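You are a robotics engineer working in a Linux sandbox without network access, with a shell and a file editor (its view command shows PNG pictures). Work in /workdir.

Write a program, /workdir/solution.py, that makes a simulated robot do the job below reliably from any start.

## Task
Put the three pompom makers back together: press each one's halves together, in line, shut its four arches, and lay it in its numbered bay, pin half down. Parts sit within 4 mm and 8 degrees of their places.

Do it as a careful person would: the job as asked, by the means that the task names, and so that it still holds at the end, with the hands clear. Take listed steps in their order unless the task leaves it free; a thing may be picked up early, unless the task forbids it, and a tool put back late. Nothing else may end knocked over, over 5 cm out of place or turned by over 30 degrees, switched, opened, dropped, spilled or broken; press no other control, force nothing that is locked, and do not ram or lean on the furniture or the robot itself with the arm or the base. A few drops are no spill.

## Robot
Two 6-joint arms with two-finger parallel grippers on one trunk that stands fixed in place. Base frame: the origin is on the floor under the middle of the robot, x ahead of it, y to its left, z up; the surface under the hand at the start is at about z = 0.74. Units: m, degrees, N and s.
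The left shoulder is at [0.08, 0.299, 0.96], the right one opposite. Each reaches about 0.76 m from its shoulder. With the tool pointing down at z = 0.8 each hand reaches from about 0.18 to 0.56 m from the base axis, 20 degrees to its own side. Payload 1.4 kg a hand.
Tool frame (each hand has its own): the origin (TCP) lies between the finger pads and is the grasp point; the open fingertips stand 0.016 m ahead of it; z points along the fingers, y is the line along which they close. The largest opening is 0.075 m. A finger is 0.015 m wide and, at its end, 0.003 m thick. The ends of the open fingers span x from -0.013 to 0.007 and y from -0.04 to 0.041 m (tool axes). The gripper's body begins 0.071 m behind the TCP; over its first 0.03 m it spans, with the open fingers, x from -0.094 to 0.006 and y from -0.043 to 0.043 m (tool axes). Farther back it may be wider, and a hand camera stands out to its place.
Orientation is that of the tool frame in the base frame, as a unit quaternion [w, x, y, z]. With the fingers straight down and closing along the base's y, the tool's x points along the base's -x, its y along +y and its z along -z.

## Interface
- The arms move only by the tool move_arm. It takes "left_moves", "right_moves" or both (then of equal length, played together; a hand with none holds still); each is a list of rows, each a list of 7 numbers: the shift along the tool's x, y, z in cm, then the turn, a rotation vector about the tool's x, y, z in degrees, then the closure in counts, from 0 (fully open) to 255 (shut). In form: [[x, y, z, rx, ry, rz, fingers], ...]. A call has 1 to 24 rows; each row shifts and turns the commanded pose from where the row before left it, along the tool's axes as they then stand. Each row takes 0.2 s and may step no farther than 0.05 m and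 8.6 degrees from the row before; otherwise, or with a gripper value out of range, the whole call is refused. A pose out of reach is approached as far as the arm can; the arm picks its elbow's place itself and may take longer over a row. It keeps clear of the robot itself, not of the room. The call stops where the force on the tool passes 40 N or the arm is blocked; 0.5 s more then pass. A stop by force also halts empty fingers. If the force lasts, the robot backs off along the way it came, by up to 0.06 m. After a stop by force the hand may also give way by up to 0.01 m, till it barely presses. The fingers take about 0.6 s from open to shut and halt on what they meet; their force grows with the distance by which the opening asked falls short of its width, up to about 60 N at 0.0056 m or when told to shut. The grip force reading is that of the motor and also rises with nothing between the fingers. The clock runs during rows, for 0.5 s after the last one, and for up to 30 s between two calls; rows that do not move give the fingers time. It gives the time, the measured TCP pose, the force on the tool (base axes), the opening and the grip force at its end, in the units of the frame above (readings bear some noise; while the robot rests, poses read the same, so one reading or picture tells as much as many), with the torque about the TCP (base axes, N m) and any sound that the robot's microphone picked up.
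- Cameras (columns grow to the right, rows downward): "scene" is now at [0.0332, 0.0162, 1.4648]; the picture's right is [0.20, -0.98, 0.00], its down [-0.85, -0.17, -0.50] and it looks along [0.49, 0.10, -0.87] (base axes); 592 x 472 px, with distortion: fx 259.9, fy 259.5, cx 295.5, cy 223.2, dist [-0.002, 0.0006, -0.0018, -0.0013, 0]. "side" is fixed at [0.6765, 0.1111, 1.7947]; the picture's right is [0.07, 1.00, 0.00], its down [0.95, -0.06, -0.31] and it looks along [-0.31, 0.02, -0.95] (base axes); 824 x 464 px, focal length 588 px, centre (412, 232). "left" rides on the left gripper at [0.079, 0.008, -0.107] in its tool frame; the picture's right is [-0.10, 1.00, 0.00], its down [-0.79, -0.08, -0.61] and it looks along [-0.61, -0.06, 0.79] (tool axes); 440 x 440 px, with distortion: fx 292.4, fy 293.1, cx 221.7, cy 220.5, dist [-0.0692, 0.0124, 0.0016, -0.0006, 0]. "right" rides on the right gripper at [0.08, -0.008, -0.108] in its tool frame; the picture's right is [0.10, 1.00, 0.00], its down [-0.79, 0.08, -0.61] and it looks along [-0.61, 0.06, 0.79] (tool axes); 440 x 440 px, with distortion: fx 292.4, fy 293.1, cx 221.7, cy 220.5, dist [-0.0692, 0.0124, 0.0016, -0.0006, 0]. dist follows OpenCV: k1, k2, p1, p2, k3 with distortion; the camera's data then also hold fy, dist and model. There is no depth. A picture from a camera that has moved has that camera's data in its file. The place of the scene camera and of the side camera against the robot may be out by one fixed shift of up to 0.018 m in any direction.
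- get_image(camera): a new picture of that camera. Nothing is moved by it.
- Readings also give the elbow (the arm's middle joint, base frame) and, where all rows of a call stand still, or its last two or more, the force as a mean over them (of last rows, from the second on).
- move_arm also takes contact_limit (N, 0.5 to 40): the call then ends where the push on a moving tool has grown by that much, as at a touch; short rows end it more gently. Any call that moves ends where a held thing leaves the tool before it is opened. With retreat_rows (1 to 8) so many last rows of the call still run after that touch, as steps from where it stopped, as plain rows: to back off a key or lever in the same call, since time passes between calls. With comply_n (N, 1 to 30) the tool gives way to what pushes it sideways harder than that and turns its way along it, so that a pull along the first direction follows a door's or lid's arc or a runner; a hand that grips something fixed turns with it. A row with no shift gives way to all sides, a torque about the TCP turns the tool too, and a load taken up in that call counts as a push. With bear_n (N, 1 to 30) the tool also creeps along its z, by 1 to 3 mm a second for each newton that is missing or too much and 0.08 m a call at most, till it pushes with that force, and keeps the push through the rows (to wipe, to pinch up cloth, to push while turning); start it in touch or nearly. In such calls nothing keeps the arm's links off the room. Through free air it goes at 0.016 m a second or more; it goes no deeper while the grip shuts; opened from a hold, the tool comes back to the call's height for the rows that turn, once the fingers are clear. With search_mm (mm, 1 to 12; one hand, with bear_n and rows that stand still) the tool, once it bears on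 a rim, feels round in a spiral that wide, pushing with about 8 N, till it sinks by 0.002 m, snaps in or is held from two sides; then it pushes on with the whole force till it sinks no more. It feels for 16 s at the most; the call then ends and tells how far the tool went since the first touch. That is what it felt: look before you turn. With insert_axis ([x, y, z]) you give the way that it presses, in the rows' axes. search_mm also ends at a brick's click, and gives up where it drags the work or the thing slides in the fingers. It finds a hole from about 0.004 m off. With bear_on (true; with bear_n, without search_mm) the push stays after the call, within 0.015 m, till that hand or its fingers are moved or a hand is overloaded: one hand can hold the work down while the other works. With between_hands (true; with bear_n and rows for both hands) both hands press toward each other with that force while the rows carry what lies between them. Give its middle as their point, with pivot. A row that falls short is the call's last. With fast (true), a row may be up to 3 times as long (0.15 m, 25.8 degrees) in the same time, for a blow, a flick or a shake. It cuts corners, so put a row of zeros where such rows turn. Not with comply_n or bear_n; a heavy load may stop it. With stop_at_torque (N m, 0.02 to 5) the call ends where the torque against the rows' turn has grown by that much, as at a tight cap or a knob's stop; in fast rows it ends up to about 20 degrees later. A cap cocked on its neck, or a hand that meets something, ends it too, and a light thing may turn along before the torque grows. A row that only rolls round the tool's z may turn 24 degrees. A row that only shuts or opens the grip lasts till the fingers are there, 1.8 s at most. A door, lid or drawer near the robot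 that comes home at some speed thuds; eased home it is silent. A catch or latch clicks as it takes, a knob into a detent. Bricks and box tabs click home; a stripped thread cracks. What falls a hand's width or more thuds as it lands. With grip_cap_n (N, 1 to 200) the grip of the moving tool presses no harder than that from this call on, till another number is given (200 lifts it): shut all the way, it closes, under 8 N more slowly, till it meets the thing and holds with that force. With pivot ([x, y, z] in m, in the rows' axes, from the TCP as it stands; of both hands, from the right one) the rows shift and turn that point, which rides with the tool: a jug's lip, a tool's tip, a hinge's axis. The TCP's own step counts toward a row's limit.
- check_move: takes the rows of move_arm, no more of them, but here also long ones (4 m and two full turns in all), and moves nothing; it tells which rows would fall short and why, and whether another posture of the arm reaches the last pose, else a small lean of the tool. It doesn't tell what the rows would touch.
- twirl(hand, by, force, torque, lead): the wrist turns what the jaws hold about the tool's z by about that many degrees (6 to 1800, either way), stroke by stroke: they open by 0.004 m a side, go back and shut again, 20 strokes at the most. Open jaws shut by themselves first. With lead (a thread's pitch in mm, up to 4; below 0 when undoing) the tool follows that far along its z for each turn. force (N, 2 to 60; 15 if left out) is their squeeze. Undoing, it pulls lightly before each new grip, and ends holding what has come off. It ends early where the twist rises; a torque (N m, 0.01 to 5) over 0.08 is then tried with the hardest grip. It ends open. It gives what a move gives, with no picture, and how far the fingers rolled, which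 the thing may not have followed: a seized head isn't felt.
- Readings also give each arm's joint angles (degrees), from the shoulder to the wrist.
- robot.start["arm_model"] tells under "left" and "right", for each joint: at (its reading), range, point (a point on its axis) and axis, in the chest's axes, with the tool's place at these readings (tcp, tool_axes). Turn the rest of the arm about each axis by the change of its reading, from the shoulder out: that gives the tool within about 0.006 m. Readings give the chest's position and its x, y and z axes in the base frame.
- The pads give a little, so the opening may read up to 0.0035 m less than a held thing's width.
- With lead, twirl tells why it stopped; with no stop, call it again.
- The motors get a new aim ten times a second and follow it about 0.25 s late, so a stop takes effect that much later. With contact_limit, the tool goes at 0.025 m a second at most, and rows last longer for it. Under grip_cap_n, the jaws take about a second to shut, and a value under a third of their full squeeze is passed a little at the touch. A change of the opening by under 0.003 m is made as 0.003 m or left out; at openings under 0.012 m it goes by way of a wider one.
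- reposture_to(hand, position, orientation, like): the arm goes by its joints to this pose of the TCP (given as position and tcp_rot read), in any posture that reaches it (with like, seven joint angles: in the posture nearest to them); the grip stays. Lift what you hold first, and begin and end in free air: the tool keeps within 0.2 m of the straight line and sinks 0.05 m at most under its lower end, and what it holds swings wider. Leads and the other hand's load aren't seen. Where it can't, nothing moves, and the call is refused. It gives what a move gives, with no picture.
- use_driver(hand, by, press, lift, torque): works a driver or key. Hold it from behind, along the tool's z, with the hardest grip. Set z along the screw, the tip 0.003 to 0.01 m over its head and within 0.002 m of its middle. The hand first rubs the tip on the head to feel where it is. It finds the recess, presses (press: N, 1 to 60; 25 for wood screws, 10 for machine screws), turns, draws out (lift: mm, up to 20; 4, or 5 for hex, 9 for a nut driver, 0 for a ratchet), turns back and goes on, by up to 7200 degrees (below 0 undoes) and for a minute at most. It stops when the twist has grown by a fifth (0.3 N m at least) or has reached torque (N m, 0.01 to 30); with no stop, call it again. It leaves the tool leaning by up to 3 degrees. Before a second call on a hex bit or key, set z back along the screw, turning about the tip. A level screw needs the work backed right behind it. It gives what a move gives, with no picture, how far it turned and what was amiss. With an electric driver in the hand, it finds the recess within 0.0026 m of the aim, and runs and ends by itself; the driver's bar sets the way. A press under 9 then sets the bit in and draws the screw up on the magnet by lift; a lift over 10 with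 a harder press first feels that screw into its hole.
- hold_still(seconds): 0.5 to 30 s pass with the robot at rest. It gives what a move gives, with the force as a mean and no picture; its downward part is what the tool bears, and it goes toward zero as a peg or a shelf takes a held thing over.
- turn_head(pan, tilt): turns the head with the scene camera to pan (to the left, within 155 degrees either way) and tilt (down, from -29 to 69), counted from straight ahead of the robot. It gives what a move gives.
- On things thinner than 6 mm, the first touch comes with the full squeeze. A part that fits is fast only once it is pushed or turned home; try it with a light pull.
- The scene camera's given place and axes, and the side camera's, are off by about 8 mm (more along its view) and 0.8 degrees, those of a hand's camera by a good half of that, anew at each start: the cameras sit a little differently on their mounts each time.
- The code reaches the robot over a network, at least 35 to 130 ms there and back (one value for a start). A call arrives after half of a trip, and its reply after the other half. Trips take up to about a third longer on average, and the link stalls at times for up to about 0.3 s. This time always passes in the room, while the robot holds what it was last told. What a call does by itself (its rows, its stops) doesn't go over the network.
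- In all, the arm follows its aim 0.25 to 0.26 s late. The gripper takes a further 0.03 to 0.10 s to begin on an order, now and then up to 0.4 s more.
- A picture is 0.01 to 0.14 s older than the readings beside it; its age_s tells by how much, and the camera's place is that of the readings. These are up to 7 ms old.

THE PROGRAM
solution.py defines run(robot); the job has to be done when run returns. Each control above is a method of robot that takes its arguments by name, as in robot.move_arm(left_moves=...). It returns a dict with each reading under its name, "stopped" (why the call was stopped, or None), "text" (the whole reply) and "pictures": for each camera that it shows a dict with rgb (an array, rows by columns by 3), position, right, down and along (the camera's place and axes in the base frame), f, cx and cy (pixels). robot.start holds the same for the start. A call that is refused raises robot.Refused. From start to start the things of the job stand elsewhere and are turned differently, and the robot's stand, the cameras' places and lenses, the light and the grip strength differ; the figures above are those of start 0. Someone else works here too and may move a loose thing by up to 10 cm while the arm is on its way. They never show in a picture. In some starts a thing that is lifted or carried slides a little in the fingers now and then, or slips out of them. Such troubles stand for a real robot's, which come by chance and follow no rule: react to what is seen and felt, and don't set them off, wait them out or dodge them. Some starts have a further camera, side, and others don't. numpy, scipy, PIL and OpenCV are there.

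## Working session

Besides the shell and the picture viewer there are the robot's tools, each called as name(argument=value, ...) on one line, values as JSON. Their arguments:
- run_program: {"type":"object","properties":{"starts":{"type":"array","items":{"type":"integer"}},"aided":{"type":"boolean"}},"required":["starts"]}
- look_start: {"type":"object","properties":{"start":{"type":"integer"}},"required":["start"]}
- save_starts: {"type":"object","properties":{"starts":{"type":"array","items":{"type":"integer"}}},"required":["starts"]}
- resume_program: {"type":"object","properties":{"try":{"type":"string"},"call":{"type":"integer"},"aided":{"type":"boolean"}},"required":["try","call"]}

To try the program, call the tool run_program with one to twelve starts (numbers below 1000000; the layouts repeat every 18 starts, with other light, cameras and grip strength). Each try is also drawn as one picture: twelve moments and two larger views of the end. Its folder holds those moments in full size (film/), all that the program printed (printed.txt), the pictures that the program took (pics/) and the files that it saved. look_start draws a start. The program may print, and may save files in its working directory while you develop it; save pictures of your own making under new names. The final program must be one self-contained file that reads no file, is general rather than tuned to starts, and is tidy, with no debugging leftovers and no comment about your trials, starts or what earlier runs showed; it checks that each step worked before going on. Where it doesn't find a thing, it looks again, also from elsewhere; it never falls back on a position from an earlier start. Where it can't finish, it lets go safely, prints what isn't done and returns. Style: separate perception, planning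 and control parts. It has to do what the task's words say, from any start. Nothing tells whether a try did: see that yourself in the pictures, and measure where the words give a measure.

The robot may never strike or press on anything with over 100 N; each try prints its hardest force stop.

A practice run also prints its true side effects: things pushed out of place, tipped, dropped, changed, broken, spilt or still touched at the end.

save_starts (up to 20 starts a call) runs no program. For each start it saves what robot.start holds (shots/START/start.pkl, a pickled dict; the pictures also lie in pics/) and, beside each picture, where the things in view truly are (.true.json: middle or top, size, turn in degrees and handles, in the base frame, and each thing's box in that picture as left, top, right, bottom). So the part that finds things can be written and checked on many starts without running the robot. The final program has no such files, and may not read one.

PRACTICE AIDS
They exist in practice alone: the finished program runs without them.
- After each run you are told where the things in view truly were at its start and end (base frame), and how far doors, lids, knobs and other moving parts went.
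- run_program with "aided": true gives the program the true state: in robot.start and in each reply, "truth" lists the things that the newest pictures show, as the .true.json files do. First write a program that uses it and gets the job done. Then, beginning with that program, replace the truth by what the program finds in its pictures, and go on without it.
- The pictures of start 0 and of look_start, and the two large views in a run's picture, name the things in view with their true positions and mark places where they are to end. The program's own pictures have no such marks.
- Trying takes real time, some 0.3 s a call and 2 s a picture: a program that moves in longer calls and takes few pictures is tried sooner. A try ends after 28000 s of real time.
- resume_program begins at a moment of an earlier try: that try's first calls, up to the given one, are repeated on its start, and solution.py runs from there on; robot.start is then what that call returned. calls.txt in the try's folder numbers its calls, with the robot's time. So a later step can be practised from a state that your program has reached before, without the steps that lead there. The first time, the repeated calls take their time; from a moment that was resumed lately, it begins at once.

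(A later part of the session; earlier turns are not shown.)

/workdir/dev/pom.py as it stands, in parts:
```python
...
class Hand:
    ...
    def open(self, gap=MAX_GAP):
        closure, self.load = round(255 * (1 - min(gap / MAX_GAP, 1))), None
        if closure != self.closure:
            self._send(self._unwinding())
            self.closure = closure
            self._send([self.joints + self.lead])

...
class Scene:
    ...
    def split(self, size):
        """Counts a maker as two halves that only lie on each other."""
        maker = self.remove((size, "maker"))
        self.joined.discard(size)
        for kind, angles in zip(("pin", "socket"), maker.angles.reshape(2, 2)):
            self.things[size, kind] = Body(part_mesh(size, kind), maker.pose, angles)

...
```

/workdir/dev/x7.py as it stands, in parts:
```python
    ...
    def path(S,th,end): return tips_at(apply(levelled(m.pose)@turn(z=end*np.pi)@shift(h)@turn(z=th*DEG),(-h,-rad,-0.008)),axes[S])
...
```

```bash
cd /workdir; cat > dev/x12.py <<'EOF'
import glob,re,numpy as np,os
rows=[]
for f in sorted(glob.glob('/workdir/runs/*/log.txt')):
    run=f.split('/')[-2]
    if int(run[:3])<30: continue
    for l in open(f):
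        m=re.search(r'SEATED (\d+) \(.*?\) \[(.*?)\] bay \[(.*?)\] (-?\d+) tt(\d+)',l)
        if m:
            est=[float(x) for x in m[2].replace('|','').split()]; tr=[float(x) for x in m[3].split()]
            rows.append((run,int(m[1]),*est[:3],*tr,float(m[4])))
a=np.array([r[1:] for r in rows]); print(len(a))
np.set_printoptions(precision=2,suppress=True)
for s in (38,48,58):
    b=a[a[:,0]==s]; print(s,len(b),'true mean',b[:,4:7].mean(0),'sd',b[:,4:7].std(0),'min',b[:,4:7].min(0),'max',b[:,4:7].max(0),'est-true',(b[:,1:4]-b[:,4:7]).mean(0),(b[:,1:4]-b[:,4:7]).std(0))
d=np.hypot(a[:,4],a[:,5]); print(np.histogram(d,np.arange(0,6,0.5)))
for r,x in zip(rows,d):
    if x>2.9: print(r,round(x,1))
EOF
python dev/x12.py; ls shots | head -40 | tr '\n' ' '; python - <<'EOF'
import json,glob
for f in glob.glob('/workdir/shots/0/pics/*.true.json')[:1]+glob.glob('/workdir/start0/pics/*scene*.json'):
    print(f); print(open(f).read()[:1500])
EOF
```

```text
109
38 35 true mean [0.69 0.58 1.  ] sd [1.21 0.96 0.  ] min [-2. -1.  1.] max [3.   2.67 1.  ] est-true [ 0.99 -0.56 -0.33] [0.65 0.47 0.46]
48 37 true mean [0.86 0.96 1.  ] sd [1.09 0.91 0.  ] min [-2. -1.  1.] max [2. 3. 1.] est-true [ 0.91 -0.77 -0.26] [0.76 0.4  0.45]
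58 37 true mean [0.57 0.69 1.  ] sd [1.13 0.78 0.  ] min [-2. -1.  1.] max [3.   2.33 1.  ] est-true [ 0.98 -0.53 -0.42] [0.58 0.36 0.38]
(array([ 6,  5, 47,  9, 29,  8,  4,  1,  0,  0,  0]), array([0. , 0.5, 1. , 1.5, 2. , 2.5, 3. , 3.5, 4. , 4.5, 5. , 5.5]))
('030_start160', 48, -1.6, 1.6, 1.4, -2.0, 3.0, 1.0, 0.0) 3.6
('034_start168', 48, 3.3, 2.5, 0.5, 2.0, 2.67, 1.0, -1.0) 3.3
('035_start123', 38, 3.8, -0.2, 0.9, 3.0, 0.67, 1.0, 1.0) 3.1
('037_start159', 38, 2.7, -1.3, 1.5, 3.0, -1.0, 1.0, 1.0) 3.2
('046_start1023', 58, 3.2, 0.3, 0.7, 3.0, 1.0, 1.0, 0.0) 3.2
0 1 10 11 12 13 14 15 16 17 18 19 2 20 21 22 23 24 25 26 27 28 29 3 30 300 301 302 303 304 305 306 307 308 309 31 310 311 312 313 /workdir/shots/0/pics/000_side.true.json
{"time_s": 0.0, "things": [{"name": "pin half", "centre": [0.386, 0.203, 0.762], "size": [0.069, 0.028, 0.026], "yaw": 8.0, "tilt": 0, "foot_top_z": [0.749, 0.775], "box": [449, 237, 464, 273]}, {"name": "pin half", "centre": [0.441, 0.498, 0.762], "size": [0.079, 0.035, 0.026], "yaw": -133.0, "tilt": 0, "foot_top_z": [0.749, 0.775], "box": [603, 258, 642, 287]}, {"name": "pin half", "centre": [0.45, 0.344, 0.762], "size": [0.089, 0.043, 0.026], "yaw": -1.0, "tilt": 0, "foot_top_z": [0.749, 0.775], "box": [526, 260, 550, 308]}, {"name": "socket half", "centre": [0.346, -0.232, 0.757], "size": [0.069, 0.028, 0.016], "yaw": 98.0, "tilt": 0, "foot_top_z": [0.749, 0.765], "box": [198, 241, 236, 256]}, {"name": "socket half", "centre": [0.332, 0.008, 0.757], "size": [0.079, 0.035, 0.016], "yaw": -83.0, "tilt": 0, "foot_top_z": [0.749, 0.765], "box": [327, 223, 370, 242]}, {"name": "socket half", "centre": [0.477, -0.17, 0.757], "size": [0.089, 0.043, 0.016], "yaw": -42.0, "tilt": 0, "foot_top_z": [0.749, 0.765], "box": [231, 297, 268, 338]}, {"name":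 "teal first upper arch", "centre": [0.341, -0.057, 0.754], "handles": [[0.354, -0.073, 0.754]], "moves": "turns", "axis": [0.0, 0.0, 1.0], "pivot": [0.336, -0.026, 0.754], "now": 168.0, "shut_open": [0.0, 180.0], "box": [287, 236, 334, 250]}, {"name": "teal second upper arch", "centre": [0.322, 0.073, 0.754], "handles": [[0.309, 0.089, 0.754]], "moves": "turns", "axis": [0.0, 0.0, 1.0], "pivot": [0.328, 0.042, 0.754], "now": 170.0, "s
/workdir/start0/pics/000_scene.json
{"position": [0.0332, 0.0162, 1.4648], "right": [0.2007, -0.9797, 0.0], "down": [-0.8487, -0.1739, -0.4994], "along": [0.4892, 0.1002, -0.8664], "f": 259.9, "cx": 295.5, "cy": 223.2, "fy": 259.5, "dist": [-0.002, 0.0006, -0.0018, -0.0013, 0], "model": "radial", "age_s": 0.017}
```

View /workdir/start0/pics/000_side.png

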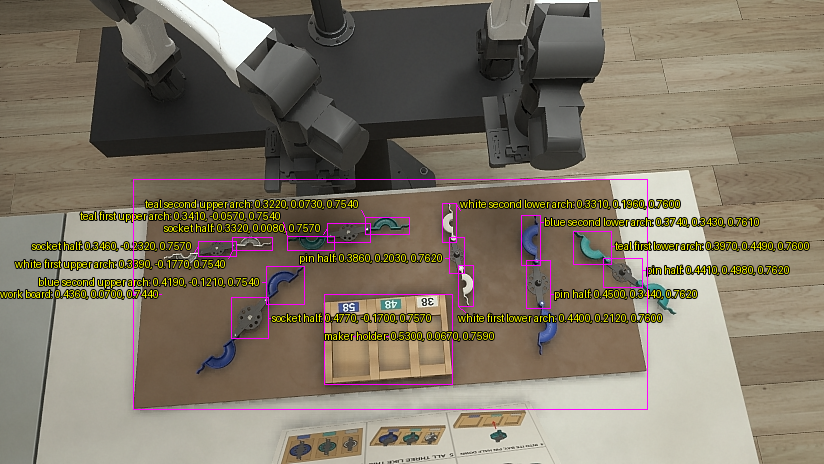

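```bash
cd /workdir; cat > dev/x13.py <<'EOF'
import glob,re,numpy as np,os,pickle,sys
sys.path.insert(0,'/workdir/dev')
np.set_printoptions(precision=1,suppress=True)
for f in sorted(glob.glob('/workdir/runs/*/log.txt')):
    run=f.split('/')[-2]
    if int(run[:3])<28: continue
    seq=[]
    for l in open(f):
        m=re.search(r"^#(\d+) .* holder True .*\('\((-?[\d.]+),(-?[\d.]+),.*'err \[(.*?)\]",l)
        if m:
            e=[float(x) for x in m[4].split()]; t=(round(float(m[2])-e[0]),round(float(m[3])-e[1]))
            if not seq or seq[-1][1]!=t: seq.append((int(m[1]),t))
    print(run,seq)
EOF
python dev/x13.py; cat src/6_plan.py | sed -n 1,140p
```

```text
029_start129 [(9, (630, 67))]
029_start134 [(8, (630, -133))]
029_start138 [(7, (630, 17))]
029_start140 [(8, (630, 17))]
029_start141 [(8, (630, -33))]
029_start143 [(14, (630, -133))]
030_start143 [(8, (630, -133)), (189, (630, -130))]
030_start146 [(9, (480, -83))]
030_start149 [(9, (480, 17))]
030_start152 [(9, (630, -133))]
030_start155 [(9, (580, -133))]
030_start160 [(8, (530, 67))]
032_start164 [(11, (480, -83))]
032_start182 [(10, (480, -83))]
032_start200 [(8, (480, -83))]
034_start162 [(8, (530, 67))]
034_start163 [(11, (530, -83))]
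034_start164 [(11, (480, -83))]
034_start166 [(9, (530, -83))]
034_start168 [(8, (530, -83)), (165, (530, -84))]
034_start169 [(9, (530, -83))]
035_start107 [(8, (630, -133))]
035_start123 [(7, (630, -33))]
035_start128 [(10, (480, -83))]
035_start171 [(9, (530, -33))]
035_start172 [(8, (530, -33))]
035_start175 [(8, (580, -83))]
037_start111 [(9, (630, 67))]
037_start156 [(8, (630, 17))]
037_start157 [(8, (580, -83)), (166, (580, -86))]
037_start158 [(8, (630, 17))]
037_start159 [(8, (630, -33))]
037_start170 [(9, (630, -133))]
038_start119 [(16, (580, -133))]
038_start122 [(8, (630, 17)), (524, (631, 18))]
038_start127 [(9, (530, -83)), (168, (530, -84))]
038_start130 [(9, (530, -83))]
038_start131 [(10, (480, 17))]
038_start158 [(8, (630, 17))]
040_start108 [(9, (530, 67))]
040_start132 [(8, (530, -83))]
040_start136 [(9, (530, -33))]
040_start139 [(8, (580, -83))]
040_start167 [(9, (480, 17))]
040_start174 [(8, (630, 17))]
041_start108 [(9, (530, 67))]
041_start132 [(8, (530, -83))]
041_start136 [(9, (530, -33))]
041_start139 [(8, (580, -83))]
041_start167 [(9, (480, 17))]
041_start174 [(8, (630, 17))]
042_start108 [(9, (530, 67))]
042_start167 [(9, (480, 17))]
042_start174 [(8, (630, 17))]
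043_start1008 [(8, (530, 67))]
043_start1010 [(9, (480, -83))]
043_start142 [(8, (530, 67))]
043_start144 [(9, (530, 67))]
046_start1020 [(7, (630, 17))]
046_start1023 [(7, (630, -33))]
046_start1041 [(8, (630, -33))]


# =============================================================================================
# Planning: grips, ways and places to work
# =============================================================================================

FROM_PADS = shift(-1.5 * MM, 0, -9.5 * MM)      # the TCP, from where the pads grip
FROM_TIPS = shift(-1.5 * MM, 0, -TIP)
FAR_LOOK, HUB_LOOK, NEAR_LOOK, JUST_SHORT = (shift(z=-back * MM) for back in (90, 60, 35, 12))
HUB_TOP = shift(z=17 * MM)
STAND_FRONT, STAND_TOP = 0.15, 0.835
BULKS = np.array([(0, 0, 16, 48), (0, 0, -80, 64), (80, 0, -107, 50)]) * MM      # balls around the hand: x, y, z, radius
SWEEP_START, SWEEP_END = 218 * DEG, -9 * DEG
SWEPT_END = {"right": 0, "left": 1}
BENCH_YAW, BENCH_SPAN = -55 * DEG, 0.22
DETOUR = 1.5                                    # cost of setting a thing down once more


@dataclass(frozen=True)
class Hold:
    """A way to grip a part: the pads' height on it, its width there, and the cost of each heading."""
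    height: float
    width: float
    opening: float
    force: float
    headings: dict

    def clearance(self, grips, body):
        """How far the closing fingers stay from the bits of the part that stand out beyond its gripped width."""
        points = thinned(body.at(np.eye(4)).faces().reshape(-1, 3), 2.5 * MM)
        x, y, z = np.moveaxis(apply_all(np.linalg.inv(grips), points[points[:, 2] > self.height - 8 * MM]), -1, 0)
        outside = np.maximum(z - TIP, np.maximum(x - 9 * MM, 0.82 * (-5.25 * MM - x) - 0.57 * (TIP - z)))
        return np.where((np.abs(y) > self.width / 2 + 2.5 * MM) & (np.abs(y) < self.opening / 2 + 8 * MM), outside, 1).min(1)

    def grips(self, body, pitch_weight):
        """Tool poses in the part's frame, with their costs."""
        headings = np.unique([*self.headings, *np.negative([*self.headings])])
        options = list(product(headings, (0, 180), (-20, -10, 0, 10, 20, 28, 35, 40, 45)))
        grips = np.array([shift(z=self.height) @ tool_down((heading + flip) * DEG, pitch * DEG) @ FROM_PADS
                          for heading, flip, pitch in options])
        heading, _, pitch = np.array(options).T
        grazing = 3 * ramp(pitch, 20, 45) ** 2 + 5 * ramp(self.clearance(grips, body), 6 * MM, 0) ** 2
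        return grips, pitch_weight * (pitch / 30) ** 2 + grazing + [self.headings[angle] for angle in np.abs(heading)]


def hold_for(name, body):
    """A pin half is taken by its boss, a shut maker by its upper ring, all else by the disc on top."""
    size, kind = name
    if kind == "pin":
        return Hold(-3.5 * MM, 8.3 * MM, 26 * MM, 25, dict.fromkeys(range(0, 81, 20), 0))
    if kind == "maker" and is_shut(body):
        return Hold(6.5 * MM, size * MM, (size + 15) * MM, 30, {0: 0, 15: 0, 28: 0.1, 38: 0.25})
    return Hold(14.5 * MM, disc_width(size) - 1.6 * MM, disc_width(size) + 16 * MM, 40, {0: 0.3, 15: 0, 30: 0.1})


def is_shut(body):
    """Whether all arches are at their catches or home."""
    return np.abs(body.angles).max() < 18 * DEG


def sweep_point(size, side, angle):
    """Where the fingertips push, in the maker's frame, when that hand's arches stand at this angle; they come in on a spiral."""
    hinge = turn(z=SWEPT_END[side] * np.pi) @ shift(hinge_reach(size), 0, -8 * MM) @ turn(z=angle)
    crown = np.array([-hinge_reach(size), -(size / 2 + 3) * MM, 0])
    return pose(apply(hinge, crown * (1 + 13 * MM * ramp(angle, WIDE_OPEN, SWEEP_START) / np.linalg.norm(crown))))


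def sweep_zone(size):
    """Points, in the maker's frame, over which arches and fingertips pass."""
    reach = hinge_reach(size)
    arches = polar(np.linspace(0.2, 1, 6)[:, None] * (2 * reach + 11 * MM), np.linspace(180, 355, 24) * DEG)
    fingers = polar(np.linspace(0.5, 1, 3)[:, None] * (np.hypot(reach, size / 2 * MM) + 24 * MM), np.linspace(0, 90, 9) * DEG)
    one_end = at_height(np.r_[arches.reshape(-1, 2), fingers.reshape(-1, 2)] + (reach, 0), 0)
    return np.r_[one_end, -one_end]


def thinned(points, spacing):
    return points[np.unique(np.rint(points / spacing), axis=0, return_index=True)[1]]


def footprint(body):
    return thinned(body.at(np.eye(4)).faces().reshape(-1, 3) * (1, 1, 0), 7 * MM)


def wireframe(corners, spacing):
    shares = np.linspace(0, 1, 12)[:, None, None, None]
    return thinned((corners[:, None] * shares + corners * (1 - shares)).reshape(-1, 3), spacing)


@lru_cache(None)
def hand_points(gap):
    """Points on the parts of the fingers and of the gripper that can come near the board."""
    fingers = np.concatenate([wireframe(hull, 7 * MM) for hull in finger_hulls(gap)])
    body = np.concatenate([wireframe(hull[hull[:, 2] > -0.1], 22 * MM) for hull in BODY_HULLS])
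    return fingers[fingers[:, 2] > -20 * MM], body


def strain(arm, tools):
    """Cost of having the tool at each pose; infinite out of reach and at the robot's stand."""
    flat = tools.reshape(-1, 4, 4)
    seeds, cost = arm.posture(flat), np.full(len(flat), np.inf)
    wrists = np.linalg.norm(flat[:, :2, 3] - 0.2 * flat[:, :2, 2] - arm.points[0, :2], axis=1)
    likely = np.flatnonzero((np.abs(seeds[:, 5]) < 135 * DEG) & (wrists < 0.62))
    joints, reached = arm.solve(flat[likely], seeds[likely], 1e-3, 9)
    as_read, ease = arm.tool(joints, False), arm.ease(joints)
    bulks = apply_all(as_read, BULKS[:, :3])
    spare = (np.hypot((bulks[..., 0] - STAND_FRONT).clip(0), (bulks[..., 2] - STAND_TOP).clip(0)) - BULKS[:, 3]).min(1)
    spare = np.minimum(spare, as_read[:, 0, 3] - 0.215)
    stretch = 2 * ramp(joints[:, ELBOW], 58 * DEG, 44 * DEG) ** 2 + 5 * ramp(joints[:, ELBOW], 48 * DEG, 39 * DEG) ** 2
    cost[likely] = np.where(reached & (spare > 0) & (ease > 3 * DEG) & (joints[:, ELBOW] > 38 * DEG),
                            2 * ramp(spare, 20 * MM, 0) ** 2 + 2 * ramp(ease, 12 * DEG, 3 * DEG) ** 2 + stretch, np.inf)
    return cost.reshape(tools.shape[:-2])


def ahead_of(tool, forward, leftward=0.0, up=0.0):
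    """The tool pose shifted as seen along its heading."""
    return pose(apply(turn(z=heading_of(tool)), (forward, leftward, up))) @ tool


def within_easy_reach(hand, tool):
    """This tool pose, or one that is shifted and turned a little where that spares the arm much strain."""
    changes = np.array(list(product((0, -1, 1), repeat=3)))
    tools = np.array([displaced(tool, np.r_[x, y, 0, 0, 0, yaw]) for x, y, yaw in changes * (20 * MM, 20 * MM, 12 * DEG)])
    return tools[np.argmin(strain(hand.arm, tools) + 1.5 * np.abs(changes).sum(1))]


def outlook(hand, over, body):
    """A tool pose near this one from which the camera sees the body past the fingers and their load."""
    def bearings(points):
        return points[:, :2] / points[:, 2:].clip(0.01)

    shifts = np.array(list(product((-25, 0, 25), (-60, -40, 40, 60), (10, 30)))) * MM
    tools, to_camera = np.array([ahead_of(over, *step) for step in shifts]), inverse(hand.arm.mount())
    load = thinned(hand.load.body.faces().reshape(-1, 3), 4 * MM)
    hanging = load - HALF_HEIGHT * hand.load.body.pose[:3, 2]
    screen = cKDTree(bearings(apply(to_camera, np.r_[load, hanging, hand_points(hand.gap)[0]])))
    points, costs = thinned(body.faces().reshape(-1, 3), 5 * MM), strain(hand.arm, tools) + np.linalg.norm(shifts, axis=1) / 0.05
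    for index, tool in enumerate(tools):
        seen = bearings(apply(to_camera @ inverse(tool), points))
        costs[index] += 8 * np.mean((screen.query(seen)[0] < 0.04) | (np.abs(seen).max(1) > 0.72))
```

```bash
cd /workdir; grep -A1 -E "^#(19[4-8]|20[3-6]|21[1-4]|22[2-5]|30[1-4]|31[4-5]) " runs/046_start1041/calls_full.txt | cut -c1-700 | grep -v '^--' | head -120; grep -E "ROUTE m38" runs/046_start1041/log.txt
```

```text
#194 move_arm {'left_moves': 1} stopped=None
   clock: 366.3
#195 get_image {'camera': 'left'} stopped=None
   
#196 move_arm {'left_moves': 14} stopped=None
   clock: 373.9
#197 move_arm {'left_moves': 10} stopped=None
   clock: 376.6
#198 get_image {'camera': 'left'} stopped=None
   
#203 get_image {'camera': 'left'} stopped=None
   
#204 move_arm {'left_moves': 13} stopped=None
   clock: 391.4
#205 move_arm {'left_moves': 11} stopped=None
   clock: 394.3
#206 get_image {'camera': 'left'} stopped=None
   
#211 get_image {'camera': 'left'} stopped=None
   
#212 move_arm {'left_moves': 13} stopped=None
   clock: 408.9
#213 move_arm {'left_moves': 11} stopped=None
   clock: 411.8
#214 get_image {'camera': 'left'} stopped=None
   
#222 get_image {'camera': 'left'} stopped=None
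   
#223 move_arm {'left_moves': 13} stopped=None
   clock: 437.0
#224 move_arm {'left_moves': 10} stopped=None
   clock: 439.6
#225 get_image {'camera': 'left'} stopped=None
   
#301 get_image {'camera': 'left'} stopped=None
   
#302 move_arm {'left_moves': 13} stopped=None
   clock: 593.8
#303 move_arm {'left_moves': 11} stopped=None
   clock: 596.7
#304 get_image {'camera': 'left'} stopped=None
   
#314 get_image {'camera': 'left'} stopped=None
   
#315 move_arm {'left_moves': 12} stopped=None
   clock: 619.2
#156 t=300 ROUTE m38 (1.7s) left cost 4.7 pitch 40 head -28 True (432.0,-49.4,15.2 yaw -64.1 tilt 2.0) -> (632.1,32.4,22.7 yaw -1.7 tilt 0.0)
#270 t=531 ROUTE m38 (1.9s) left cost 3.9 pitch 40 head -28 True (424.2,-46.3,15.2 yaw -63.7 tilt 1.5) -> (629.7,39.8,23.0 yaw -0.3 tilt 0.0)
```

```bash
cd /workdir; cat > dev/x14.py <<'EOF'
import glob,re,numpy as np,collections
H=collections.Counter(); bad=[]
for f in sorted(glob.glob('/workdir/runs/*/log.txt')):
    run=f.split('/')[-2]
    if int(run[:3])<34: continue
    n=0; kind=None
    for l in open(f):
        if ' over ' in l: n+=1; kind='bay' if 'true bay' in l else 'pin'
        if ' lowered ' in l:
            H[kind,n]+=1
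            if n>5: bad.append((run,kind,n,l[:130]))
            n=0
print(sorted(H.items(),key=str)); [print(b) for b in bad]
EOF
python dev/x14.py; sed -n 140,330p src/6_plan.py
```

```text
[(('bay', 1), 16), (('bay', 12), 2), (('bay', 2), 40), (('bay', 3), 12), (('bay', 4), 10), (('bay', 5), 4), (('bay', 6), 7), (('bay', 8), 2), (('bay', 9), 1), (('pin', 1), 7), (('pin', 10), 1), (('pin', 12), 2), (('pin', 2), 38), (('pin', 3), 20), (('pin', 4), 19), (('pin', 5), 5), (('pin', 6), 8), (('pin', 7), 3), (('pin', 9), 1)]
('034_start164', 'pin', 6, "#418 t=892  lowered (52.2s) (341.7,133.2,18.7 yaw -69.3 tilt 0.6) (340.8,133.1,17.0 yaw -69.8 tilt 0.6) [0.8, 0.0, 2.2] ''\n")
('034_start166', 'pin', 9, "#257 t=486  lowered (78.9s) (367.4,-6.9,16.6 yaw -69.3 tilt 1.0) (367.6,-7.9,14.9 yaw -69.9 tilt 0.1) [-1.4, -0.5, 3.0] ''\n")
('034_start166', 'pin', 7, "#422 t=802  lowered (60.9s) (357.2,-9.0,17.7 yaw 110.9 tilt 0.7) (357.9,-6.8,16.0 yaw 110.7 tilt 1.0) [0.3, -0.3, 3.5] ''\n")
('034_start168', 'pin', 6, "#244 t=468  lowered (57.5s) (358.0,9.6,17.2 yaw 110.3 tilt 0.5) (358.7,10.5,15.8 yaw 110.3 tilt 0.6) [0.5, -0.5, 4.2] ''\n")
('035_start107', 'bay', 9, "#216 t=395  lowered (144.6s) (640.5,-58.0,26.5 yaw -0.6 tilt 0.1) (631.2,-132.5,0.2 yaw -0.3 tilt 0.2) [0.7, 0.4, 2.0] ''\n")
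('035_start107', 'bay', 6, "#406 t=719  lowered (79.6s) (640.4,-119.9,25.5 yaw -0.8 tilt 0.4) (629.4,-131.4,0.3 yaw -0.2 tilt 0.3) [2.3, 0.5, 1.0] ''\n")
('035_start123', 'pin', 7, "#416 t=754  lowered (59.4s) (422.5,-67.8,16.7 yaw -69.8 tilt 0.1) (421.6,-65.7,15.4 yaw -69.8 tilt 0.8) [-0.9, 0.3, 3.6] ''\n")
('035_start171', 'bay', 8, "#194 t=338  lowered (119.0s) (541.2,-25.8,24.3 yaw -0.3 tilt 1.1) (532.1,-37.2,-0.0 yaw -0.8 tilt 0.2) [0.8, 1.0, 3.0] ''\n")
('035_start171', 'pin', 12, "#310 t=500  lowered FAILED (80.5s) (352.4,-38.1,29.3 yaw 110.8 tilt 0.8) (352.7,-37.0,15.5 yaw 110.7 tilt 0.9) [0.8, 1.0, 0.6] ''\n")
('035_start171', 'pin', 12, "#405 t=638  lowered FAILED (79.3s) (353.9,-38.3,28.4 yaw 110.3 tilt 0.2) (353.4,-37.5,15.7 yaw 110.5 tilt 0.6) [1.6, 1.5, -0.4] ''")
('037_start158', 'pin', 6, "#599 t=1345  lowered (57.2s) (437.7,-7.3,17.5 yaw 95.6 tilt 0.5) (438.0,-6.4,16.6 yaw 95.6 tilt 0.5) [-1.6, -1.1, 3.2] ''\n")
('037_start159', 'bay', 12, "#186 t=383  lowered FAILED (186.9s) (632.1,39.8,44.9 yaw -0.3 tilt 0.4) (622.7,-31.4,0.3 yaw -0.0 tilt 0.1) [8.3, -3.3, -1.3] ''\n")
('038_start119', 'pin', 6, "#246 t=441  lowered (47.6s) (398.5,-49.5,17.6 yaw 110.2 tilt 0.5) (399.6,-49.1,16.3 yaw 110.4 tilt 0.8) [1.3, 0.7, 4.0] ''\n")
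('038_start119', 'pin', 6, "#413 t=754  lowered (53.2s) (385.0,26.8,17.6 yaw 110.8 tilt 0.2) (383.6,27.7,17.0 yaw 110.4 tilt 1.0) [-1.3, -1.2, 2.6] ''\n")
('038_start122', 'pin', 10, "#267 t=473  lowered (82.7s) (441.8,-11.3,17.2 yaw -69.8 tilt 1.3) (444.9,-9.3,16.2 yaw -70.2 tilt 0.6) [-3.0, -2.8, 2.8] ''\n")
('038_start122', 'bay', 6, "#366 t=666  lowered (92.2s) (633.6,37.7,23.1 yaw 0.6 tilt 0.7) (622.6,26.2,-0.2 yaw 0.8 tilt 0.2) [3.3, -3.1, 4.3] ''\n")
('038_start127', 'bay', 8, "#490 t=927  lowered (110.8s) (546.7,-145.2,25.0 yaw -0.5 tilt 0.0) (536.0,-83.7,1.0 yaw -0.3 tilt 0.9) [0.0, -0.1, 2.8] ''\n")
('038_start130', 'bay', 6, "#355 t=648  lowered (96.6s) (556.3,-66.4,23.8 yaw 0.2 tilt 0.3) (547.1,-77.7,0.4 yaw 0.3 tilt 0.4) [-1.8, -0.6, 4.1] ''\n")
('038_start131', 'pin', 6, "#274 t=500  lowered (46.9s) (305.5,87.3,18.4 yaw -84.2 tilt 0.4) (302.2,86.3,17.2 yaw -84.5 tilt 0.3) [1.5, 1.2, 2.9] ''\n")
('038_start158', 'pin', 7, "#97 t=152  lowered (47.3s) (445.0,-29.9,16.4 yaw 126.2 tilt 0.1) (445.1,-25.8,15.8 yaw 125.4 tilt 0.8) [-0.2, 0.5, 2.7] ''\n")
('038_start158', 'bay', 6, "#529 t=920  lowered (61.0s) (629.2,-36.2,24.2 yaw 0.6 tilt 0.3) (619.8,23.9,0.2 yaw 0.8 tilt 0.4) [-1.5, -0.6, 3.4] ''\n")
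('042_start108', 'pin', 6, "#198 t=396  lowered (38.3s) (327.6,44.1,17.0 yaw 109.8 tilt 1.3) (326.8,43.3,15.6 yaw 110.2 tilt 0.4) [1.6, 2.9, 4.5] ''\n")
('043_start144', 'bay', 6, "#180 t=318  lowered (67.2s) (542.8,81.2,22.6 yaw 1.1 tilt 0.6) (533.6,72.7,-1.0 yaw 0.8 tilt 0.2) [0.5, -0.3, 5.8] ''\n")
('046_start1020', 'bay', 6, "#186 t=330  lowered (69.7s) (630.9,91.5,24.1 yaw -0.1 tilt 0.8) (626.5,20.5,0.8 yaw 0.4 tilt 0.3) [-4.1, 1.0, 3.4] ''\n")
('046_start1041', 'bay', 12, "#229 t=447  lowered FAILED (174.6s) (630.7,41.3,42.6 yaw -0.2 tilt 0.9) (623.8,-31.4,0.6 yaw 0.1 tilt 0.2) [-12.3, 5.0, 0.1] ''\n")
('046_start1041', 'bay', 6, "#315 t=619  lowered (77.0s) (629.8,40.6,25.4 yaw 0.1 tilt 0.9) (622.6,-31.3,0.4 yaw 0.0 tilt 0.1) [-1.1, 0.9, 3.7] ''\n")
('046_start1041', 'pin', 6, "#576 t=1106  lowered (47.2s) (434.6,-76.8,16.5 yaw -55.2 tilt 0.3) (435.0,-75.9,15.8 yaw -54.9 tilt 0.4) [0.8, 1.4, 4.1] ''\n")
        costs[index] += 8 * np.mean((screen.query(seen)[0] < 0.04) | (np.abs(seen).max(1) > 0.72))
    return tools[np.argmin(costs)]


class Ground:
    """How far each point over the board is from each thing that lies there."""

    def __init__(self, board, things):
        self.board, self.low = board, board[:2, 3] - BOARD_HALF - 0.2
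        self.shape = np.int32((BOARD_HALF + 0.2) * 2 / CELL)
        self.away, self.top = {}, {}
        for name, body in things.items():
            faces, edges = body.faces(), np.zeros(self.shape, np.uint8)
            cv2.polylines(edges, list(np.int32((faces[..., :2] - self.low)[..., ::-1] / CELL + 0.5)), True, 1)
            cv2.drawContours(edges, cv2.findContours(edges, cv2.RETR_EXTERNAL, cv2.CHAIN_APPROX_SIMPLE)[0], -1, 1, -1)
            self.away[name], self.top[name] = cv2.distanceTransform(1 - edges, cv2.DIST_L2, 5) * CELL, faces[..., 2].max()

    def cells(self, points):
        cells = np.int32((points[..., :2] - self.low) / CELL + 0.5).clip(0, self.shape - 1)
        return cells[..., 0] * self.shape[1] + cells[..., 1]

    def rooms(self, points):
        """For each thing, how near each set of points comes to it, seen from above."""
        cells = self.cells(points)
        return {name: away.ravel()[cells].min(-1) for name, away in self.away.items()}

    def crowding(self, tools, gap, without):
        """Cost of how near a hand at each pose comes to things, to the board and to the card behind it."""
        fingers, body = (apply_all(tools, points) for points in hand_points(gap))
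        points = np.concatenate([fingers, body], -2)
        cells, clear = self.cells(points), body[..., 2].min(-1) - BOARD_TOP - 5 * MM
        for name in set(self.away) - set(without):
            gaps = np.hypot(self.away[name].ravel()[cells], (points[..., 2] - self.top[name]).clip(0))
            clear = np.minimum(clear, gaps.min(-1))
        behind = points[..., 0] - 0.15 * (points[..., 2] - BOARD_TOP) - self.board[0, 3] - BOARD_HALF[0]
        return 6 * ramp(clear, 12 * MM, 0) ** 2 + 4 * ramp(behind.max(-1), -20 * MM, 30 * MM) ** 2


@dataclass
class Transfer:
    """A hand takes a part with this grip and carries it through these poses, the last being where it is to lie."""
    cost: float
    hand: Hand = None
    hold: Hold = None
    grip: np.ndarray = None
    path: np.ndarray = None
    final: bool = True


@dataclass
class Bench:
    """A place at which a maker can be joined and shut, and what has to make room first."""
    cost: float
    place: np.ndarray = None
    blockers: tuple = ()


class Planner:
    """Weighs the options for the scene as it is now; whim adds chance, so that a retry goes another way."""

    def __init__(self, hands, board, things, whim):
        self.hands, self.board, self.things, self.whim = hands, board, things, whim
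        self.ground = Ground(board, things)

    def _places(self, height, yaws, margin, spacing):
        xs, ys = (np.arange(-(half // step), half // step + 1) * step for half, step in zip(BOARD_HALF - margin, spacing))
        return np.array([level(*apply(self.board, (x, y, height)), yaw) for x, y, yaw in product(xs, ys, yaws)])

    def _edge_cost(self, places):
        inside = (BOARD_HALF - np.abs(apply(inverse(self.board), places[:, :3, 3])[:, :2])).min(1)
        return np.where(inside > 0.03, ramp(inside, 0.08, 0.04) ** 2, np.inf)

    def _carry_path(self, name, start, goal, swing):
        """Level poses just high enough to pass over everything, from above the start down to the goal."""
        path = np.array([level(*(start[:3, 3] + (goal - start)[:3, 3] * share), yaw_of(start) + swing * share)
                         for share in np.linspace(0, 1, 5)])
        rooms = self.ground.rooms(apply_all(path, footprint(self.things[name])))
        tops = [self.ground.top[other] for other, room in rooms.items() if other != name and room.min() < 0.04]
        carried = path.copy()
        carried[:, 2, 3] = max([BOARD_TOP + 16 * MM] + tops) + 14 * MM + REST[name[1]]
        return np.r_[carried, path[-1:]]

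    def transfer(self, name, start, goal, base=None):
        """The best way to carry a part in one go; base is the thing that it is put on or into."""
        hold, without = hold_for(name, self.things[name]), [name, base, *company(self.things, name)]
        grips, costs = hold.grips(self.things[name], 3.0 if base and base != HOLDER else 0.7)
        costs = costs + self.ground.crowding(start @ grips, hold.opening, without)
        swing = wrap(yaw_of(goal) - yaw_of(start), np.pi)
        paths = [self._carry_path(name, start, goal, turned) for turned in (swing, swing - np.copysign(np.pi, swing))]
        best = Transfer(np.inf)
        for hand in self.hands:
            taking = costs + strain(hand.arm, np.array([start @ grips, start @ grips @ FAR_LOOK])).max(0)
            for path, turning in zip(paths, (abs(swing), np.pi - abs(swing))):
                able = np.flatnonzero(taking < best.cost)
                total = taking[able] + 0.15 * turning + self.whim(len(able)) + strain(hand.arm, path[-1] @ grips[able])
                able, total = able[total < best.cost], total[total < best.cost]
                total += self.ground.crowding(path[-1] @ grips[able], hold.opening, without)
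                total += strain(hand.arm, path[:-1, None] @ grips[able]).max(0) / 2
                if total.min(initial=np.inf) < best.cost:
                    best = Transfer(total.min(), hand, hold, grips[able[total.argmin()]], path)
        return best

    def pinch(self, name):
        """The best way to squeeze both rings of a maker at once; from fingers that lean far, it could squirt out."""
        hold, place = Hold(-3 * MM, name[0] * MM, (name[0] + 23) * MM, 30, {0: 0, 15: 0, 28: 0.6}), self.things[name].pose
        grips, costs = hold.grips(self.things[name], 2.0)
        costs = costs + self.ground.crowding(place @ grips, hold.opening, [name]) + self.whim(len(grips))
        best = Transfer(np.inf)
        for hand in self.hands:
            total = costs + 0.2 * hand.parked + strain(hand.arm, np.array([place @ grips, place @ grips @ FAR_LOOK])).max(0)
            if total.min() < best.cost:
                best = Transfer(total.min(), hand, hold, grips[total.argmin()])
        if not best.hand:
            raise Setback(f"the {title(name)} is out of reach")
        return best

    def free_spots(self, name, count, keep_free=None):
        """Handy places where a part can be set down, the best first."""
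        body, side = self.things[name], {"pin": 1, "socket": -1, "maker": 0}[name[1]]
        places = self._places(REST[name[1]], np.arange(6) * 30 * DEG, 0.04, (0.025, 0.03))
        points = apply_all(places, footprint(body))
        room = np.min([room for other, room in self.ground.rooms(points).items() if other != name], 0)
        if keep_free is not None:
            room = np.minimum(room, cKDTree(keep_free[:, :2]).query(points[..., :2], distance_upper_bound=0.05)[0].min(1) - 0.01)
        cost = np.linalg.norm(places[:, :2, 3] - (0.38, 0.24 * side), axis=1) / 0.1 + self._edge_cost(places)
        cost = cost + np.where(room > 8 * MM, 3 * ramp(room, 30 * MM, 8 * MM) ** 2, np.inf) + self.whim(len(places))
        return [places[index] for index in np.argsort(cost)[:count] if np.isfinite(cost[index])]

    def route(self, name, goal, base=None):
        """The next transfer toward a goal: to the goal itself, or to a spot from which a better grip can be had."""
        start = self.things[name].pose
        best = self.transfer(name, start, goal, base)
        least = best.cost
        for spot in self.free_spots(name, 24) if least > DETOUR + 0.5 else ():
            onward = self.transfer(name, spot, goal, base).cost + DETOUR
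            if onward + 0.3 < least:
                first = self.transfer(name, start, spot)
                if onward + first.cost / 2 < least:
                    best, least = replace(first, final=False), onward + first.cost / 2
        if not np.isfinite(least):
            raise Setback(f"no way was found to carry the {title(name)}")
        return best

    def aside(self, name, keep_free):
        """A spot for a part that has to make room."""
        spots = self.free_spots(name, 16, keep_free)
        if not spots:
            raise Setback(f"there is no room for the {title(name)}")
        costs = [self.transfer(name, self.things[name].pose, spot).cost + 0.05 * rank for rank, spot in enumerate(spots)]
        return spots[np.argmin(costs)]

    def _leans(self, size, places, without):
        """Cost of shutting a maker at each place, and for each hand the lean that suits there."""
        pitches = np.array([0, -12, 15, 28]) * DEG
        total, chosen = 0, {}
        for hand in self.hands:
            leans = np.array([tool_down(75 * DEG, pitch, -35 * DEG * hand.sign) @ FROM_TIPS for pitch in pitches])
            low = [sweep_point(size, hand.side, angle) for angle in np.linspace(SWEEP_START, SWEEP_END, 5)]
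            stations = np.array([*(point @ leans for point in low), raised(low[0], 0.04) @ leans, HUB_TOP @ leans @ HUB_LOOK])
            tools = places[:, None, None] @ stations
            crowding = self.ground.crowding(tools[:, :5], 0.0, without).max(1)
            cost = strain(hand.arm, tools).max(1) + crowding + (pitches / (25 * DEG)) ** 2
            total, chosen[hand.side] = total + cost.min(1), leans[cost.argmin(1)]
        return total, chosen

    def _joining_cost(self, size, place):
        """Cost of bringing the socket half onto a pin half here, directly or with a change of grip."""
        socket = size, "socket"
        grips, costs = hold_for(socket, None).grips(self.things[socket], 3.0)
        regripped = DETOUR + min((strain(hand.arm, place @ grips) + costs).min() for hand in self.hands)
        return min(regripped, self.transfer(socket, self.things[socket].pose, place, (size, "pin")).cost)

    def bench(self, size):
        """The best place to join and shut the maker of this size."""
        joined = (size, "maker") in self.things
        lower = (size, "maker" if joined else "pin")
        places = self._places(HALF_HEIGHT, np.array([-40, -55, -70, -85]) * DEG, 0.04, (0.0125, 0.025))
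        places = np.r_[[levelled(self.things[lower].facing(BENCH_YAW).pose)], places[np.abs(places[:, 1, 3]) < BENCH_SPAN]]
        rooms = self.ground.rooms(apply_all(places, sweep_zone(size)))
        del rooms[lower]
        if not joined:
            rooms[size, "socket"] = self.ground.rooms(apply_all(places, footprint(self.things[lower])))[size, "socket"]
        fixed = [HOLDER, *company(self.things, HOLDER)]
        cost = self._edge_cost(places) + self.whim(len(places)) + DETOUR * (np.arange(len(places)) > 0)
        cost += 4 * (places[:, 1, 3] / BENCH_SPAN) ** 4 + 0.3 * ((yaw_of(places) - BENCH_YAW) / (20 * DEG)) ** 2
        for name, room in rooms.items():
            cost = cost + np.where(room > 8 * MM, ramp(room, 20 * MM, 8 * MM) ** 2, np.inf if name in fixed else DETOUR)
        blockers = [tuple(name for name, room in rooms.items() if room[index] <= 8 * MM) for index in range(len(places))]
        benches = []
        for group in sorted(set(blockers), key=len):
            limit = min((bench.cost for bench in benches), default=np.inf) + DETOUR
```

```bash
cd /workdir; python - <<'EOF'
import re
t=open('runs/046_start1041/calls_full.txt').read()
calls={int(m[1]):m[2] for m in re.finditer(r'#(\d+) (.*?)(?=\n#\d+ |\Z)',t,re.S)}
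print(calls[196])
for n in list(range(178,230))+list(range(289,317)):
    c=calls[n]
    if 'get_image' in c: print(n,'image'); continue
    g=lambda k: re.search(k+r': (\[.*?\])',c)[1]
    print(n,re.search(r'\{.*?\}',c)[0],g('left_position'),g('left_joint angles'),g('left_contact_force'))
EOF
```

```text
move_arm {'left_moves': 14} stopped=None
   clock: 373.9
left_position: [0.6378, 0.0411, 0.795]
left_tcp_rot: [0.351, 0.237, 0.903, -0.073]
left_contact_force: [-4.4, 1.7, 3.8]
left_torque: [0.04, 0.13, 0.04]
left_finger_gap: 0.0385
left_grip_force: 28.0
left_joint angles: [24.1, 66.0, 0.0, 52.5, 19.5, 88.4, -4.8]
left_elbow: [0.2978, 0.193, 1.067]
right_position: [0.2389, -0.4705, 0.9482]
right_tcp_rot: [0.02, 0.313, 0.949, -0.012]
right_contact_force: [-1.4, 1.6, -0.9]
right_torque: [-0.05, 0.01, 0.02]
right_finger_gap: 0.0612
right_grip_force: 0.2
right_joint angles: [-42.4, 2.1, 0.0, 109.4, 65.9, 90.3, -5.9]
right_elbow: [0.0818, -0.32, 1.224]
left joints allow a turn about the tool's z of: [110.0, -120.0]
chest position: [-0.0002, 0.0001, 0.9601]
chest axes: [[1.0, 0.0, 0.0001], [0.0, 1.0, 0.0], [-0.0001, 0.0, 1.0]]
head pan, tilt: [-0.1, 55.0]
178 {'left_moves': 4} [0.6376, 0.0331, 0.8209] [24.5, 64.3, 0.0, 50.2, 22.9, 87.2, -6.1] [-10.4, 5.2, 0.0]
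179 {'left_moves': 4} [0.6384, 0.0431, 0.8092] [24.0, 64.4, 0.0, 52.6, 20.8, 88.7, -5.0] [1.0, -1.0, 0.9]
180 image
181 {'left_moves': 1} [0.6379, 0.0455, 0.8075] [24.0, 64.4, 0.0, 52.8, 20.8, 89.5, -5.0] [-1.5, 0.8, 0.0]
182 {'left_moves': 1} [0.6381, 0.0448, 0.8104] [23.9, 64.3, 0.0, 52.2, 21.5, 89.1, -5.1] [3.5, -1.6, 0.5]
183 {'left_moves': 1} [0.6392, 0.0444, 0.8101] [23.9, 64.4, 0.0, 52.4, 20.9, 89.2, -5.1] [2.6, -1.2, 0.0]
184 {'left_moves': 1} [0.6358, 0.0449, 0.8058] [24.0, 64.4, 0.0, 53.0, 21.1, 89.1, -5.0] [-7.3, 4.1, -0.3]
185 image
186 {'left_moves': 1} [0.6386, 0.0441, 0.8119] [24.0, 64.5, 0.0, 51.5, 22.0, 89.1, -5.0] [3.5, -2.2, -0.8]
187 {'left_moves': 1} [0.6379, 0.0421, 0.8099] [24.0, 64.5, 0.0, 51.9, 21.5, 88.7, -5.0] [4.8, -2.0, 0.4]
188 {'left_moves': 1} [0.6349, 0.0444, 0.8071] [24.0, 64.6, 0.0, 52.1, 22.2, 88.9, -4.9] [-1.6, 1.0, 0.4]
189 {'left_moves': 1} [0.6379, 0.0419, 0.8099] [24.0, 64.5, 0.0, 52.1, 21.2, 88.7, -4.9] [7.5, -2.9, -1.6]
190 image
191 {'left_moves': 1} [0.6359, 0.0423, 0.8085] [24.1, 64.5, 0.0, 52.1, 21.7, 88.7, -4.9] [2.0, -0.6, -0.4]
192 {'left_moves': 1} [0.6364, 0.043, 0.8092] [24.1, 64.5, 0.0, 51.9, 21.9, 89.0, -4.8] [-3.8, 1.3, -0.9]
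193 {'left_moves': 1} [0.6392, 0.0417, 0.8136] [24.0, 64.8, 0.0, 50.7, 22.6, 88.7, -4.8] [-6.0, 3.2, 0.4]
194 {'left_moves': 1} [0.6369, 0.0419, 0.8121] [24.0, 64.7, 0.0, 50.8, 22.9, 88.5, -4.8] [4.4, -2.2, -0.3]
195 image
196 {'left_moves': 14} [0.6378, 0.0411, 0.795] [24.1, 66.0, 0.0, 52.5, 19.5, 88.4, -4.8] [-4.4, 1.7, 3.8]
197 {'left_moves': 10} [0.6344, 0.043, 0.8008] [23.4, 65.5, 0.0, 51.7, 22.1, 85.5, -6.3] [5.9, -2.3, 0.7]
198 image
199 {'left_moves': 1} [0.6338, 0.0451, 0.8006] [23.3, 65.4, 0.0, 51.5, 22.7, 85.9, -6.4] [-2.1, 1.1, -0.2]
200 {'left_moves': 1} [0.6393, 0.0441, 0.8105] [23.3, 65.4, 0.0, 49.9, 23.3, 86.5, -6.3] [6.4, -3.0, -0.4]
201 {'left_moves': 1} [0.6383, 0.0448, 0.8089] [23.3, 65.4, 0.0, 50.0, 23.5, 86.3, -6.3] [5.1, -2.6, 0.1]
202 {'left_moves': 1} [0.6372, 0.0445, 0.8099] [23.3, 65.4, 0.0, 49.8, 24.0, 86.1, -6.3] [-1.9, 0.0, -0.6]
203 image
204 {'left_moves': 13} [0.6428, 0.042, 0.7988] [23.3, 66.5, 0.0, 51.1, 19.8, 86.2, -6.3] [-0.8, -0.7, 2.4]
205 {'left_moves': 11} [0.6404, 0.0432, 0.813] [23.1, 65.2, 0.0, 50.0, 22.9, 85.2, -6.6] [4.8, -2.2, -0.3]
206 image
207 {'left_moves': 1} [0.6336, 0.0463, 0.8071] [23.1, 65.1, 0.0, 50.6, 24.3, 85.3, -6.6] [-7.8, 2.3, -1.3]
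208 {'left_moves': 1} [0.6371, 0.0452, 0.8116] [23.0, 65.0, 0.0, 50.2, 23.8, 85.3, -6.6] [4.6, -2.8, -1.3]
209 {'left_moves': 1} [0.6375, 0.0448, 0.8086] [23.0, 65.1, 0.0, 50.9, 22.7, 85.2, -6.6] [-4.0, 2.2, -0.2]
210 {'left_moves': 1} [0.6373, 0.045, 0.809] [23.0, 65.1, 0.0, 50.8, 23.0, 85.2, -6.6] [-5.4, 1.4, -0.6]
211 image
212 {'left_moves': 13} [0.6421, 0.0429, 0.7987] [23.0, 65.9, 0.0, 52.3, 18.9, 85.2, -6.6] [-3.4, 0.4, 3.2]
213 {'left_moves': 11} [0.6394, 0.0444, 0.8158] [23.0, 64.9, 0.0, 49.7, 23.9, 85.2, -6.6] [1.5, -1.5, -0.9]
214 image
215 {'left_moves': 16} [0.6436, 0.0432, 0.7983] [23.0, 66.7, 0.0, 50.8, 20.0, 85.2, -6.6] [-1.3, -0.3, 4.5]
216 {'left_moves': 11} [0.6361, 0.0457, 0.8028] [23.0, 66.2, 0.0, 49.5, 24.2, 85.2, -6.7] [-0.1, 0.2, -0.5]
217 image
218 {'left_moves': 1} [0.637, 0.0448, 0.8066] [22.9, 66.0, 0.0, 49.0, 24.6, 84.6, -6.7] [-1.6, 0.5, -1.4]
219 {'left_moves': 1} [0.6387, 0.0439, 0.8101] [22.9, 66.1, 0.0, 48.3, 25.0, 84.6, -6.7] [-5.1, 1.9, -1.0]
220 {'left_moves': 1} [0.6359, 0.0439, 0.8069] [22.9, 66.1, 0.0, 48.7, 25.1, 84.3, -6.7] [-6.7, 2.6, 0.0]
221 {'left_moves': 1} [0.6374, 0.045, 0.8089] [22.9, 66.1, 0.0, 48.4, 25.2, 84.7, -6.7] [-6.7, 2.4, -0.8]
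222 image
223 {'left_moves': 13} [0.6408, 0.043, 0.7982] [22.9, 67.1, 0.0, 49.5, 22.1, 84.6, -6.7] [-11.9, 3.7, 3.7]
224 {'left_moves': 10} [0.6419, 0.0429, 0.8154] [23.0, 66.3, 0.0, 46.9, 25.5, 85.1, -6.7] [5.3, -3.1, 0.0]
225 image
226 {'left_moves': 1} [0.6343, 0.0439, 0.8059] [23.1, 66.3, 0.0, 48.2, 25.9, 84.5, -6.7] [6.7, -3.2, 0.7]
227 {'left_moves': 1} [0.6373, 0.043, 0.8106] [23.0, 66.4, 0.0, 47.4, 26.1, 84.5, -6.6] [-3.3, 1.5, 0.4]
228 {'left_moves': 1} [0.6367, 0.0429, 0.8073] [23.0, 66.4, 0.0, 48.2, 25.2, 84.5, -6.6] [4.3, -2.7, 0.5]
229 {'left_moves': 1} [0.636, 0.043, 0.8071] [23.1, 66.4, 0.0, 48.0, 25.6, 84.5, -6.6] [-12.3, 5.0, 0.1]
289 {'left_moves': 4} [0.6392, 0.0391, 0.8214] [23.8, 63.8, 0.0, 51.1, 22.4, 86.7, -6.3] [1.6, -1.3, -0.4]
290 {'left_moves': 3} [0.6366, 0.0452, 0.81] [23.5, 63.9, 0.0, 53.1, 21.1, 87.4, -5.5] [3.9, -2.2, 0.4]
291 image
292 {'left_moves': 1} [0.6363, 0.0419, 0.8104] [23.8, 64.0, 0.0, 53.1, 20.8, 87.2, -5.4] [-0.9, 0.0, -1.0]
293 {'left_moves': 1} [0.6388, 0.0443, 0.811] [23.7, 64.0, 0.0, 53.1, 20.5, 88.2, -5.3] [1.8, -0.8, 1.2]
294 {'left_moves': 1} [0.6355, 0.0452, 0.8067] [23.7, 64.0, 0.0, 53.6, 20.7, 88.0, -5.3] [-5.4, 2.3, -0.2]
295 {'left_moves': 1} [0.6378, 0.0436, 0.8085] [23.8, 63.9, 0.0, 53.7, 19.9, 88.1, -5.4] [3.5, -1.7, 0.0]
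296 image
297 {'left_moves': 1} [0.6378, 0.0423, 0.8089] [23.8, 64.0, 0.0, 53.7, 19.7, 87.5, -5.4] [3.7, -1.1, -0.1]
298 {'left_moves': 1} [0.6365, 0.0416, 0.8099] [23.8, 64.0, 0.0, 53.3, 20.4, 87.3, -5.4] [-4.2, 1.4, -0.2]
299 {'left_moves': 1} [0.6395, 0.0387, 0.8119] [23.8, 64.0, 0.0, 53.3, 19.4, 86.9, -5.4] [-6.4, 3.3, 1.1]
300 {'left_moves': 1} [0.6381, 0.042, 0.8109] [23.8, 63.9, 0.0, 53.3, 20.1, 87.5, -5.3] [5.2, -3.1, 0.1]
301 image
302 {'left_moves': 13} [0.6424, 0.0396, 0.7991] [23.8, 64.8, 0.0, 55.4, 15.4, 87.4, -5.3] [1.4, -1.3, 1.9]
303 {'left_moves': 11} [0.6375, 0.0424, 0.8152] [23.6, 63.4, 0.0, 53.2, 20.7, 86.6, -5.9] [-6.3, 2.9, -0.2]
304 image
305 {'left_moves': 1} [0.6386, 0.0429, 0.8139] [23.6, 63.5, 0.0, 53.6, 20.0, 86.9, -5.9] [3.7, -2.0, 1.5]
306 {'left_moves': 1} [0.6367, 0.0433, 0.8098] [23.6, 63.5, 0.0, 54.4, 19.6, 86.8, -6.0] [1.8, -0.2, 0.5]
307 {'left_moves': 1} [0.6373, 0.0442, 0.8079] [23.6, 63.5, 0.0, 54.9, 18.8, 87.3, -6.0] [7.0, -3.5, 0.2]
308 {'left_moves': 1} [0.6367, 0.044, 0.8079] [23.6, 63.5, 0.0, 54.9, 19.0, 87.2, -6.0] [-1.4, 1.0, 0.9]
309 image
310 {'left_moves': 1} [0.6367, 0.0429, 0.8084] [23.7, 63.5, 0.0, 54.8, 19.0, 87.2, -6.0] [0.6, -0.4, -1.1]
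311 {'left_moves': 1} [0.6372, 0.0434, 0.8092] [23.7, 63.5, 0.0, 54.7, 19.1, 87.3, -6.0] [2.5, -2.2, -1.4]
312 {'left_moves': 1} [0.6373, 0.0436, 0.8092] [23.6, 63.5, 0.0, 54.7, 19.1, 87.3, -6.0] [3.6, -2.5, -1.4]
313 {'left_moves': 1} [0.6369, 0.0423, 0.8093] [23.7, 63.5, 0.0, 54.6, 19.0, 87.1, -6.0] [1.7, -0.2, -0.6]
314 image
315 {'left_moves': 12} [0.6364, 0.0421, 0.7915] [23.7, 64.8, 0.0, 56.3, 15.9, 87.2, -6.0] [-1.1, 0.9, 3.7]
316 {'left_moves': 3} [0.6372, 0.0424, 0.7922] [23.7, 64.5, 0.0, 56.9, 15.1, 87.1, -6.0] [7.4, -3.7, 1.1]
```

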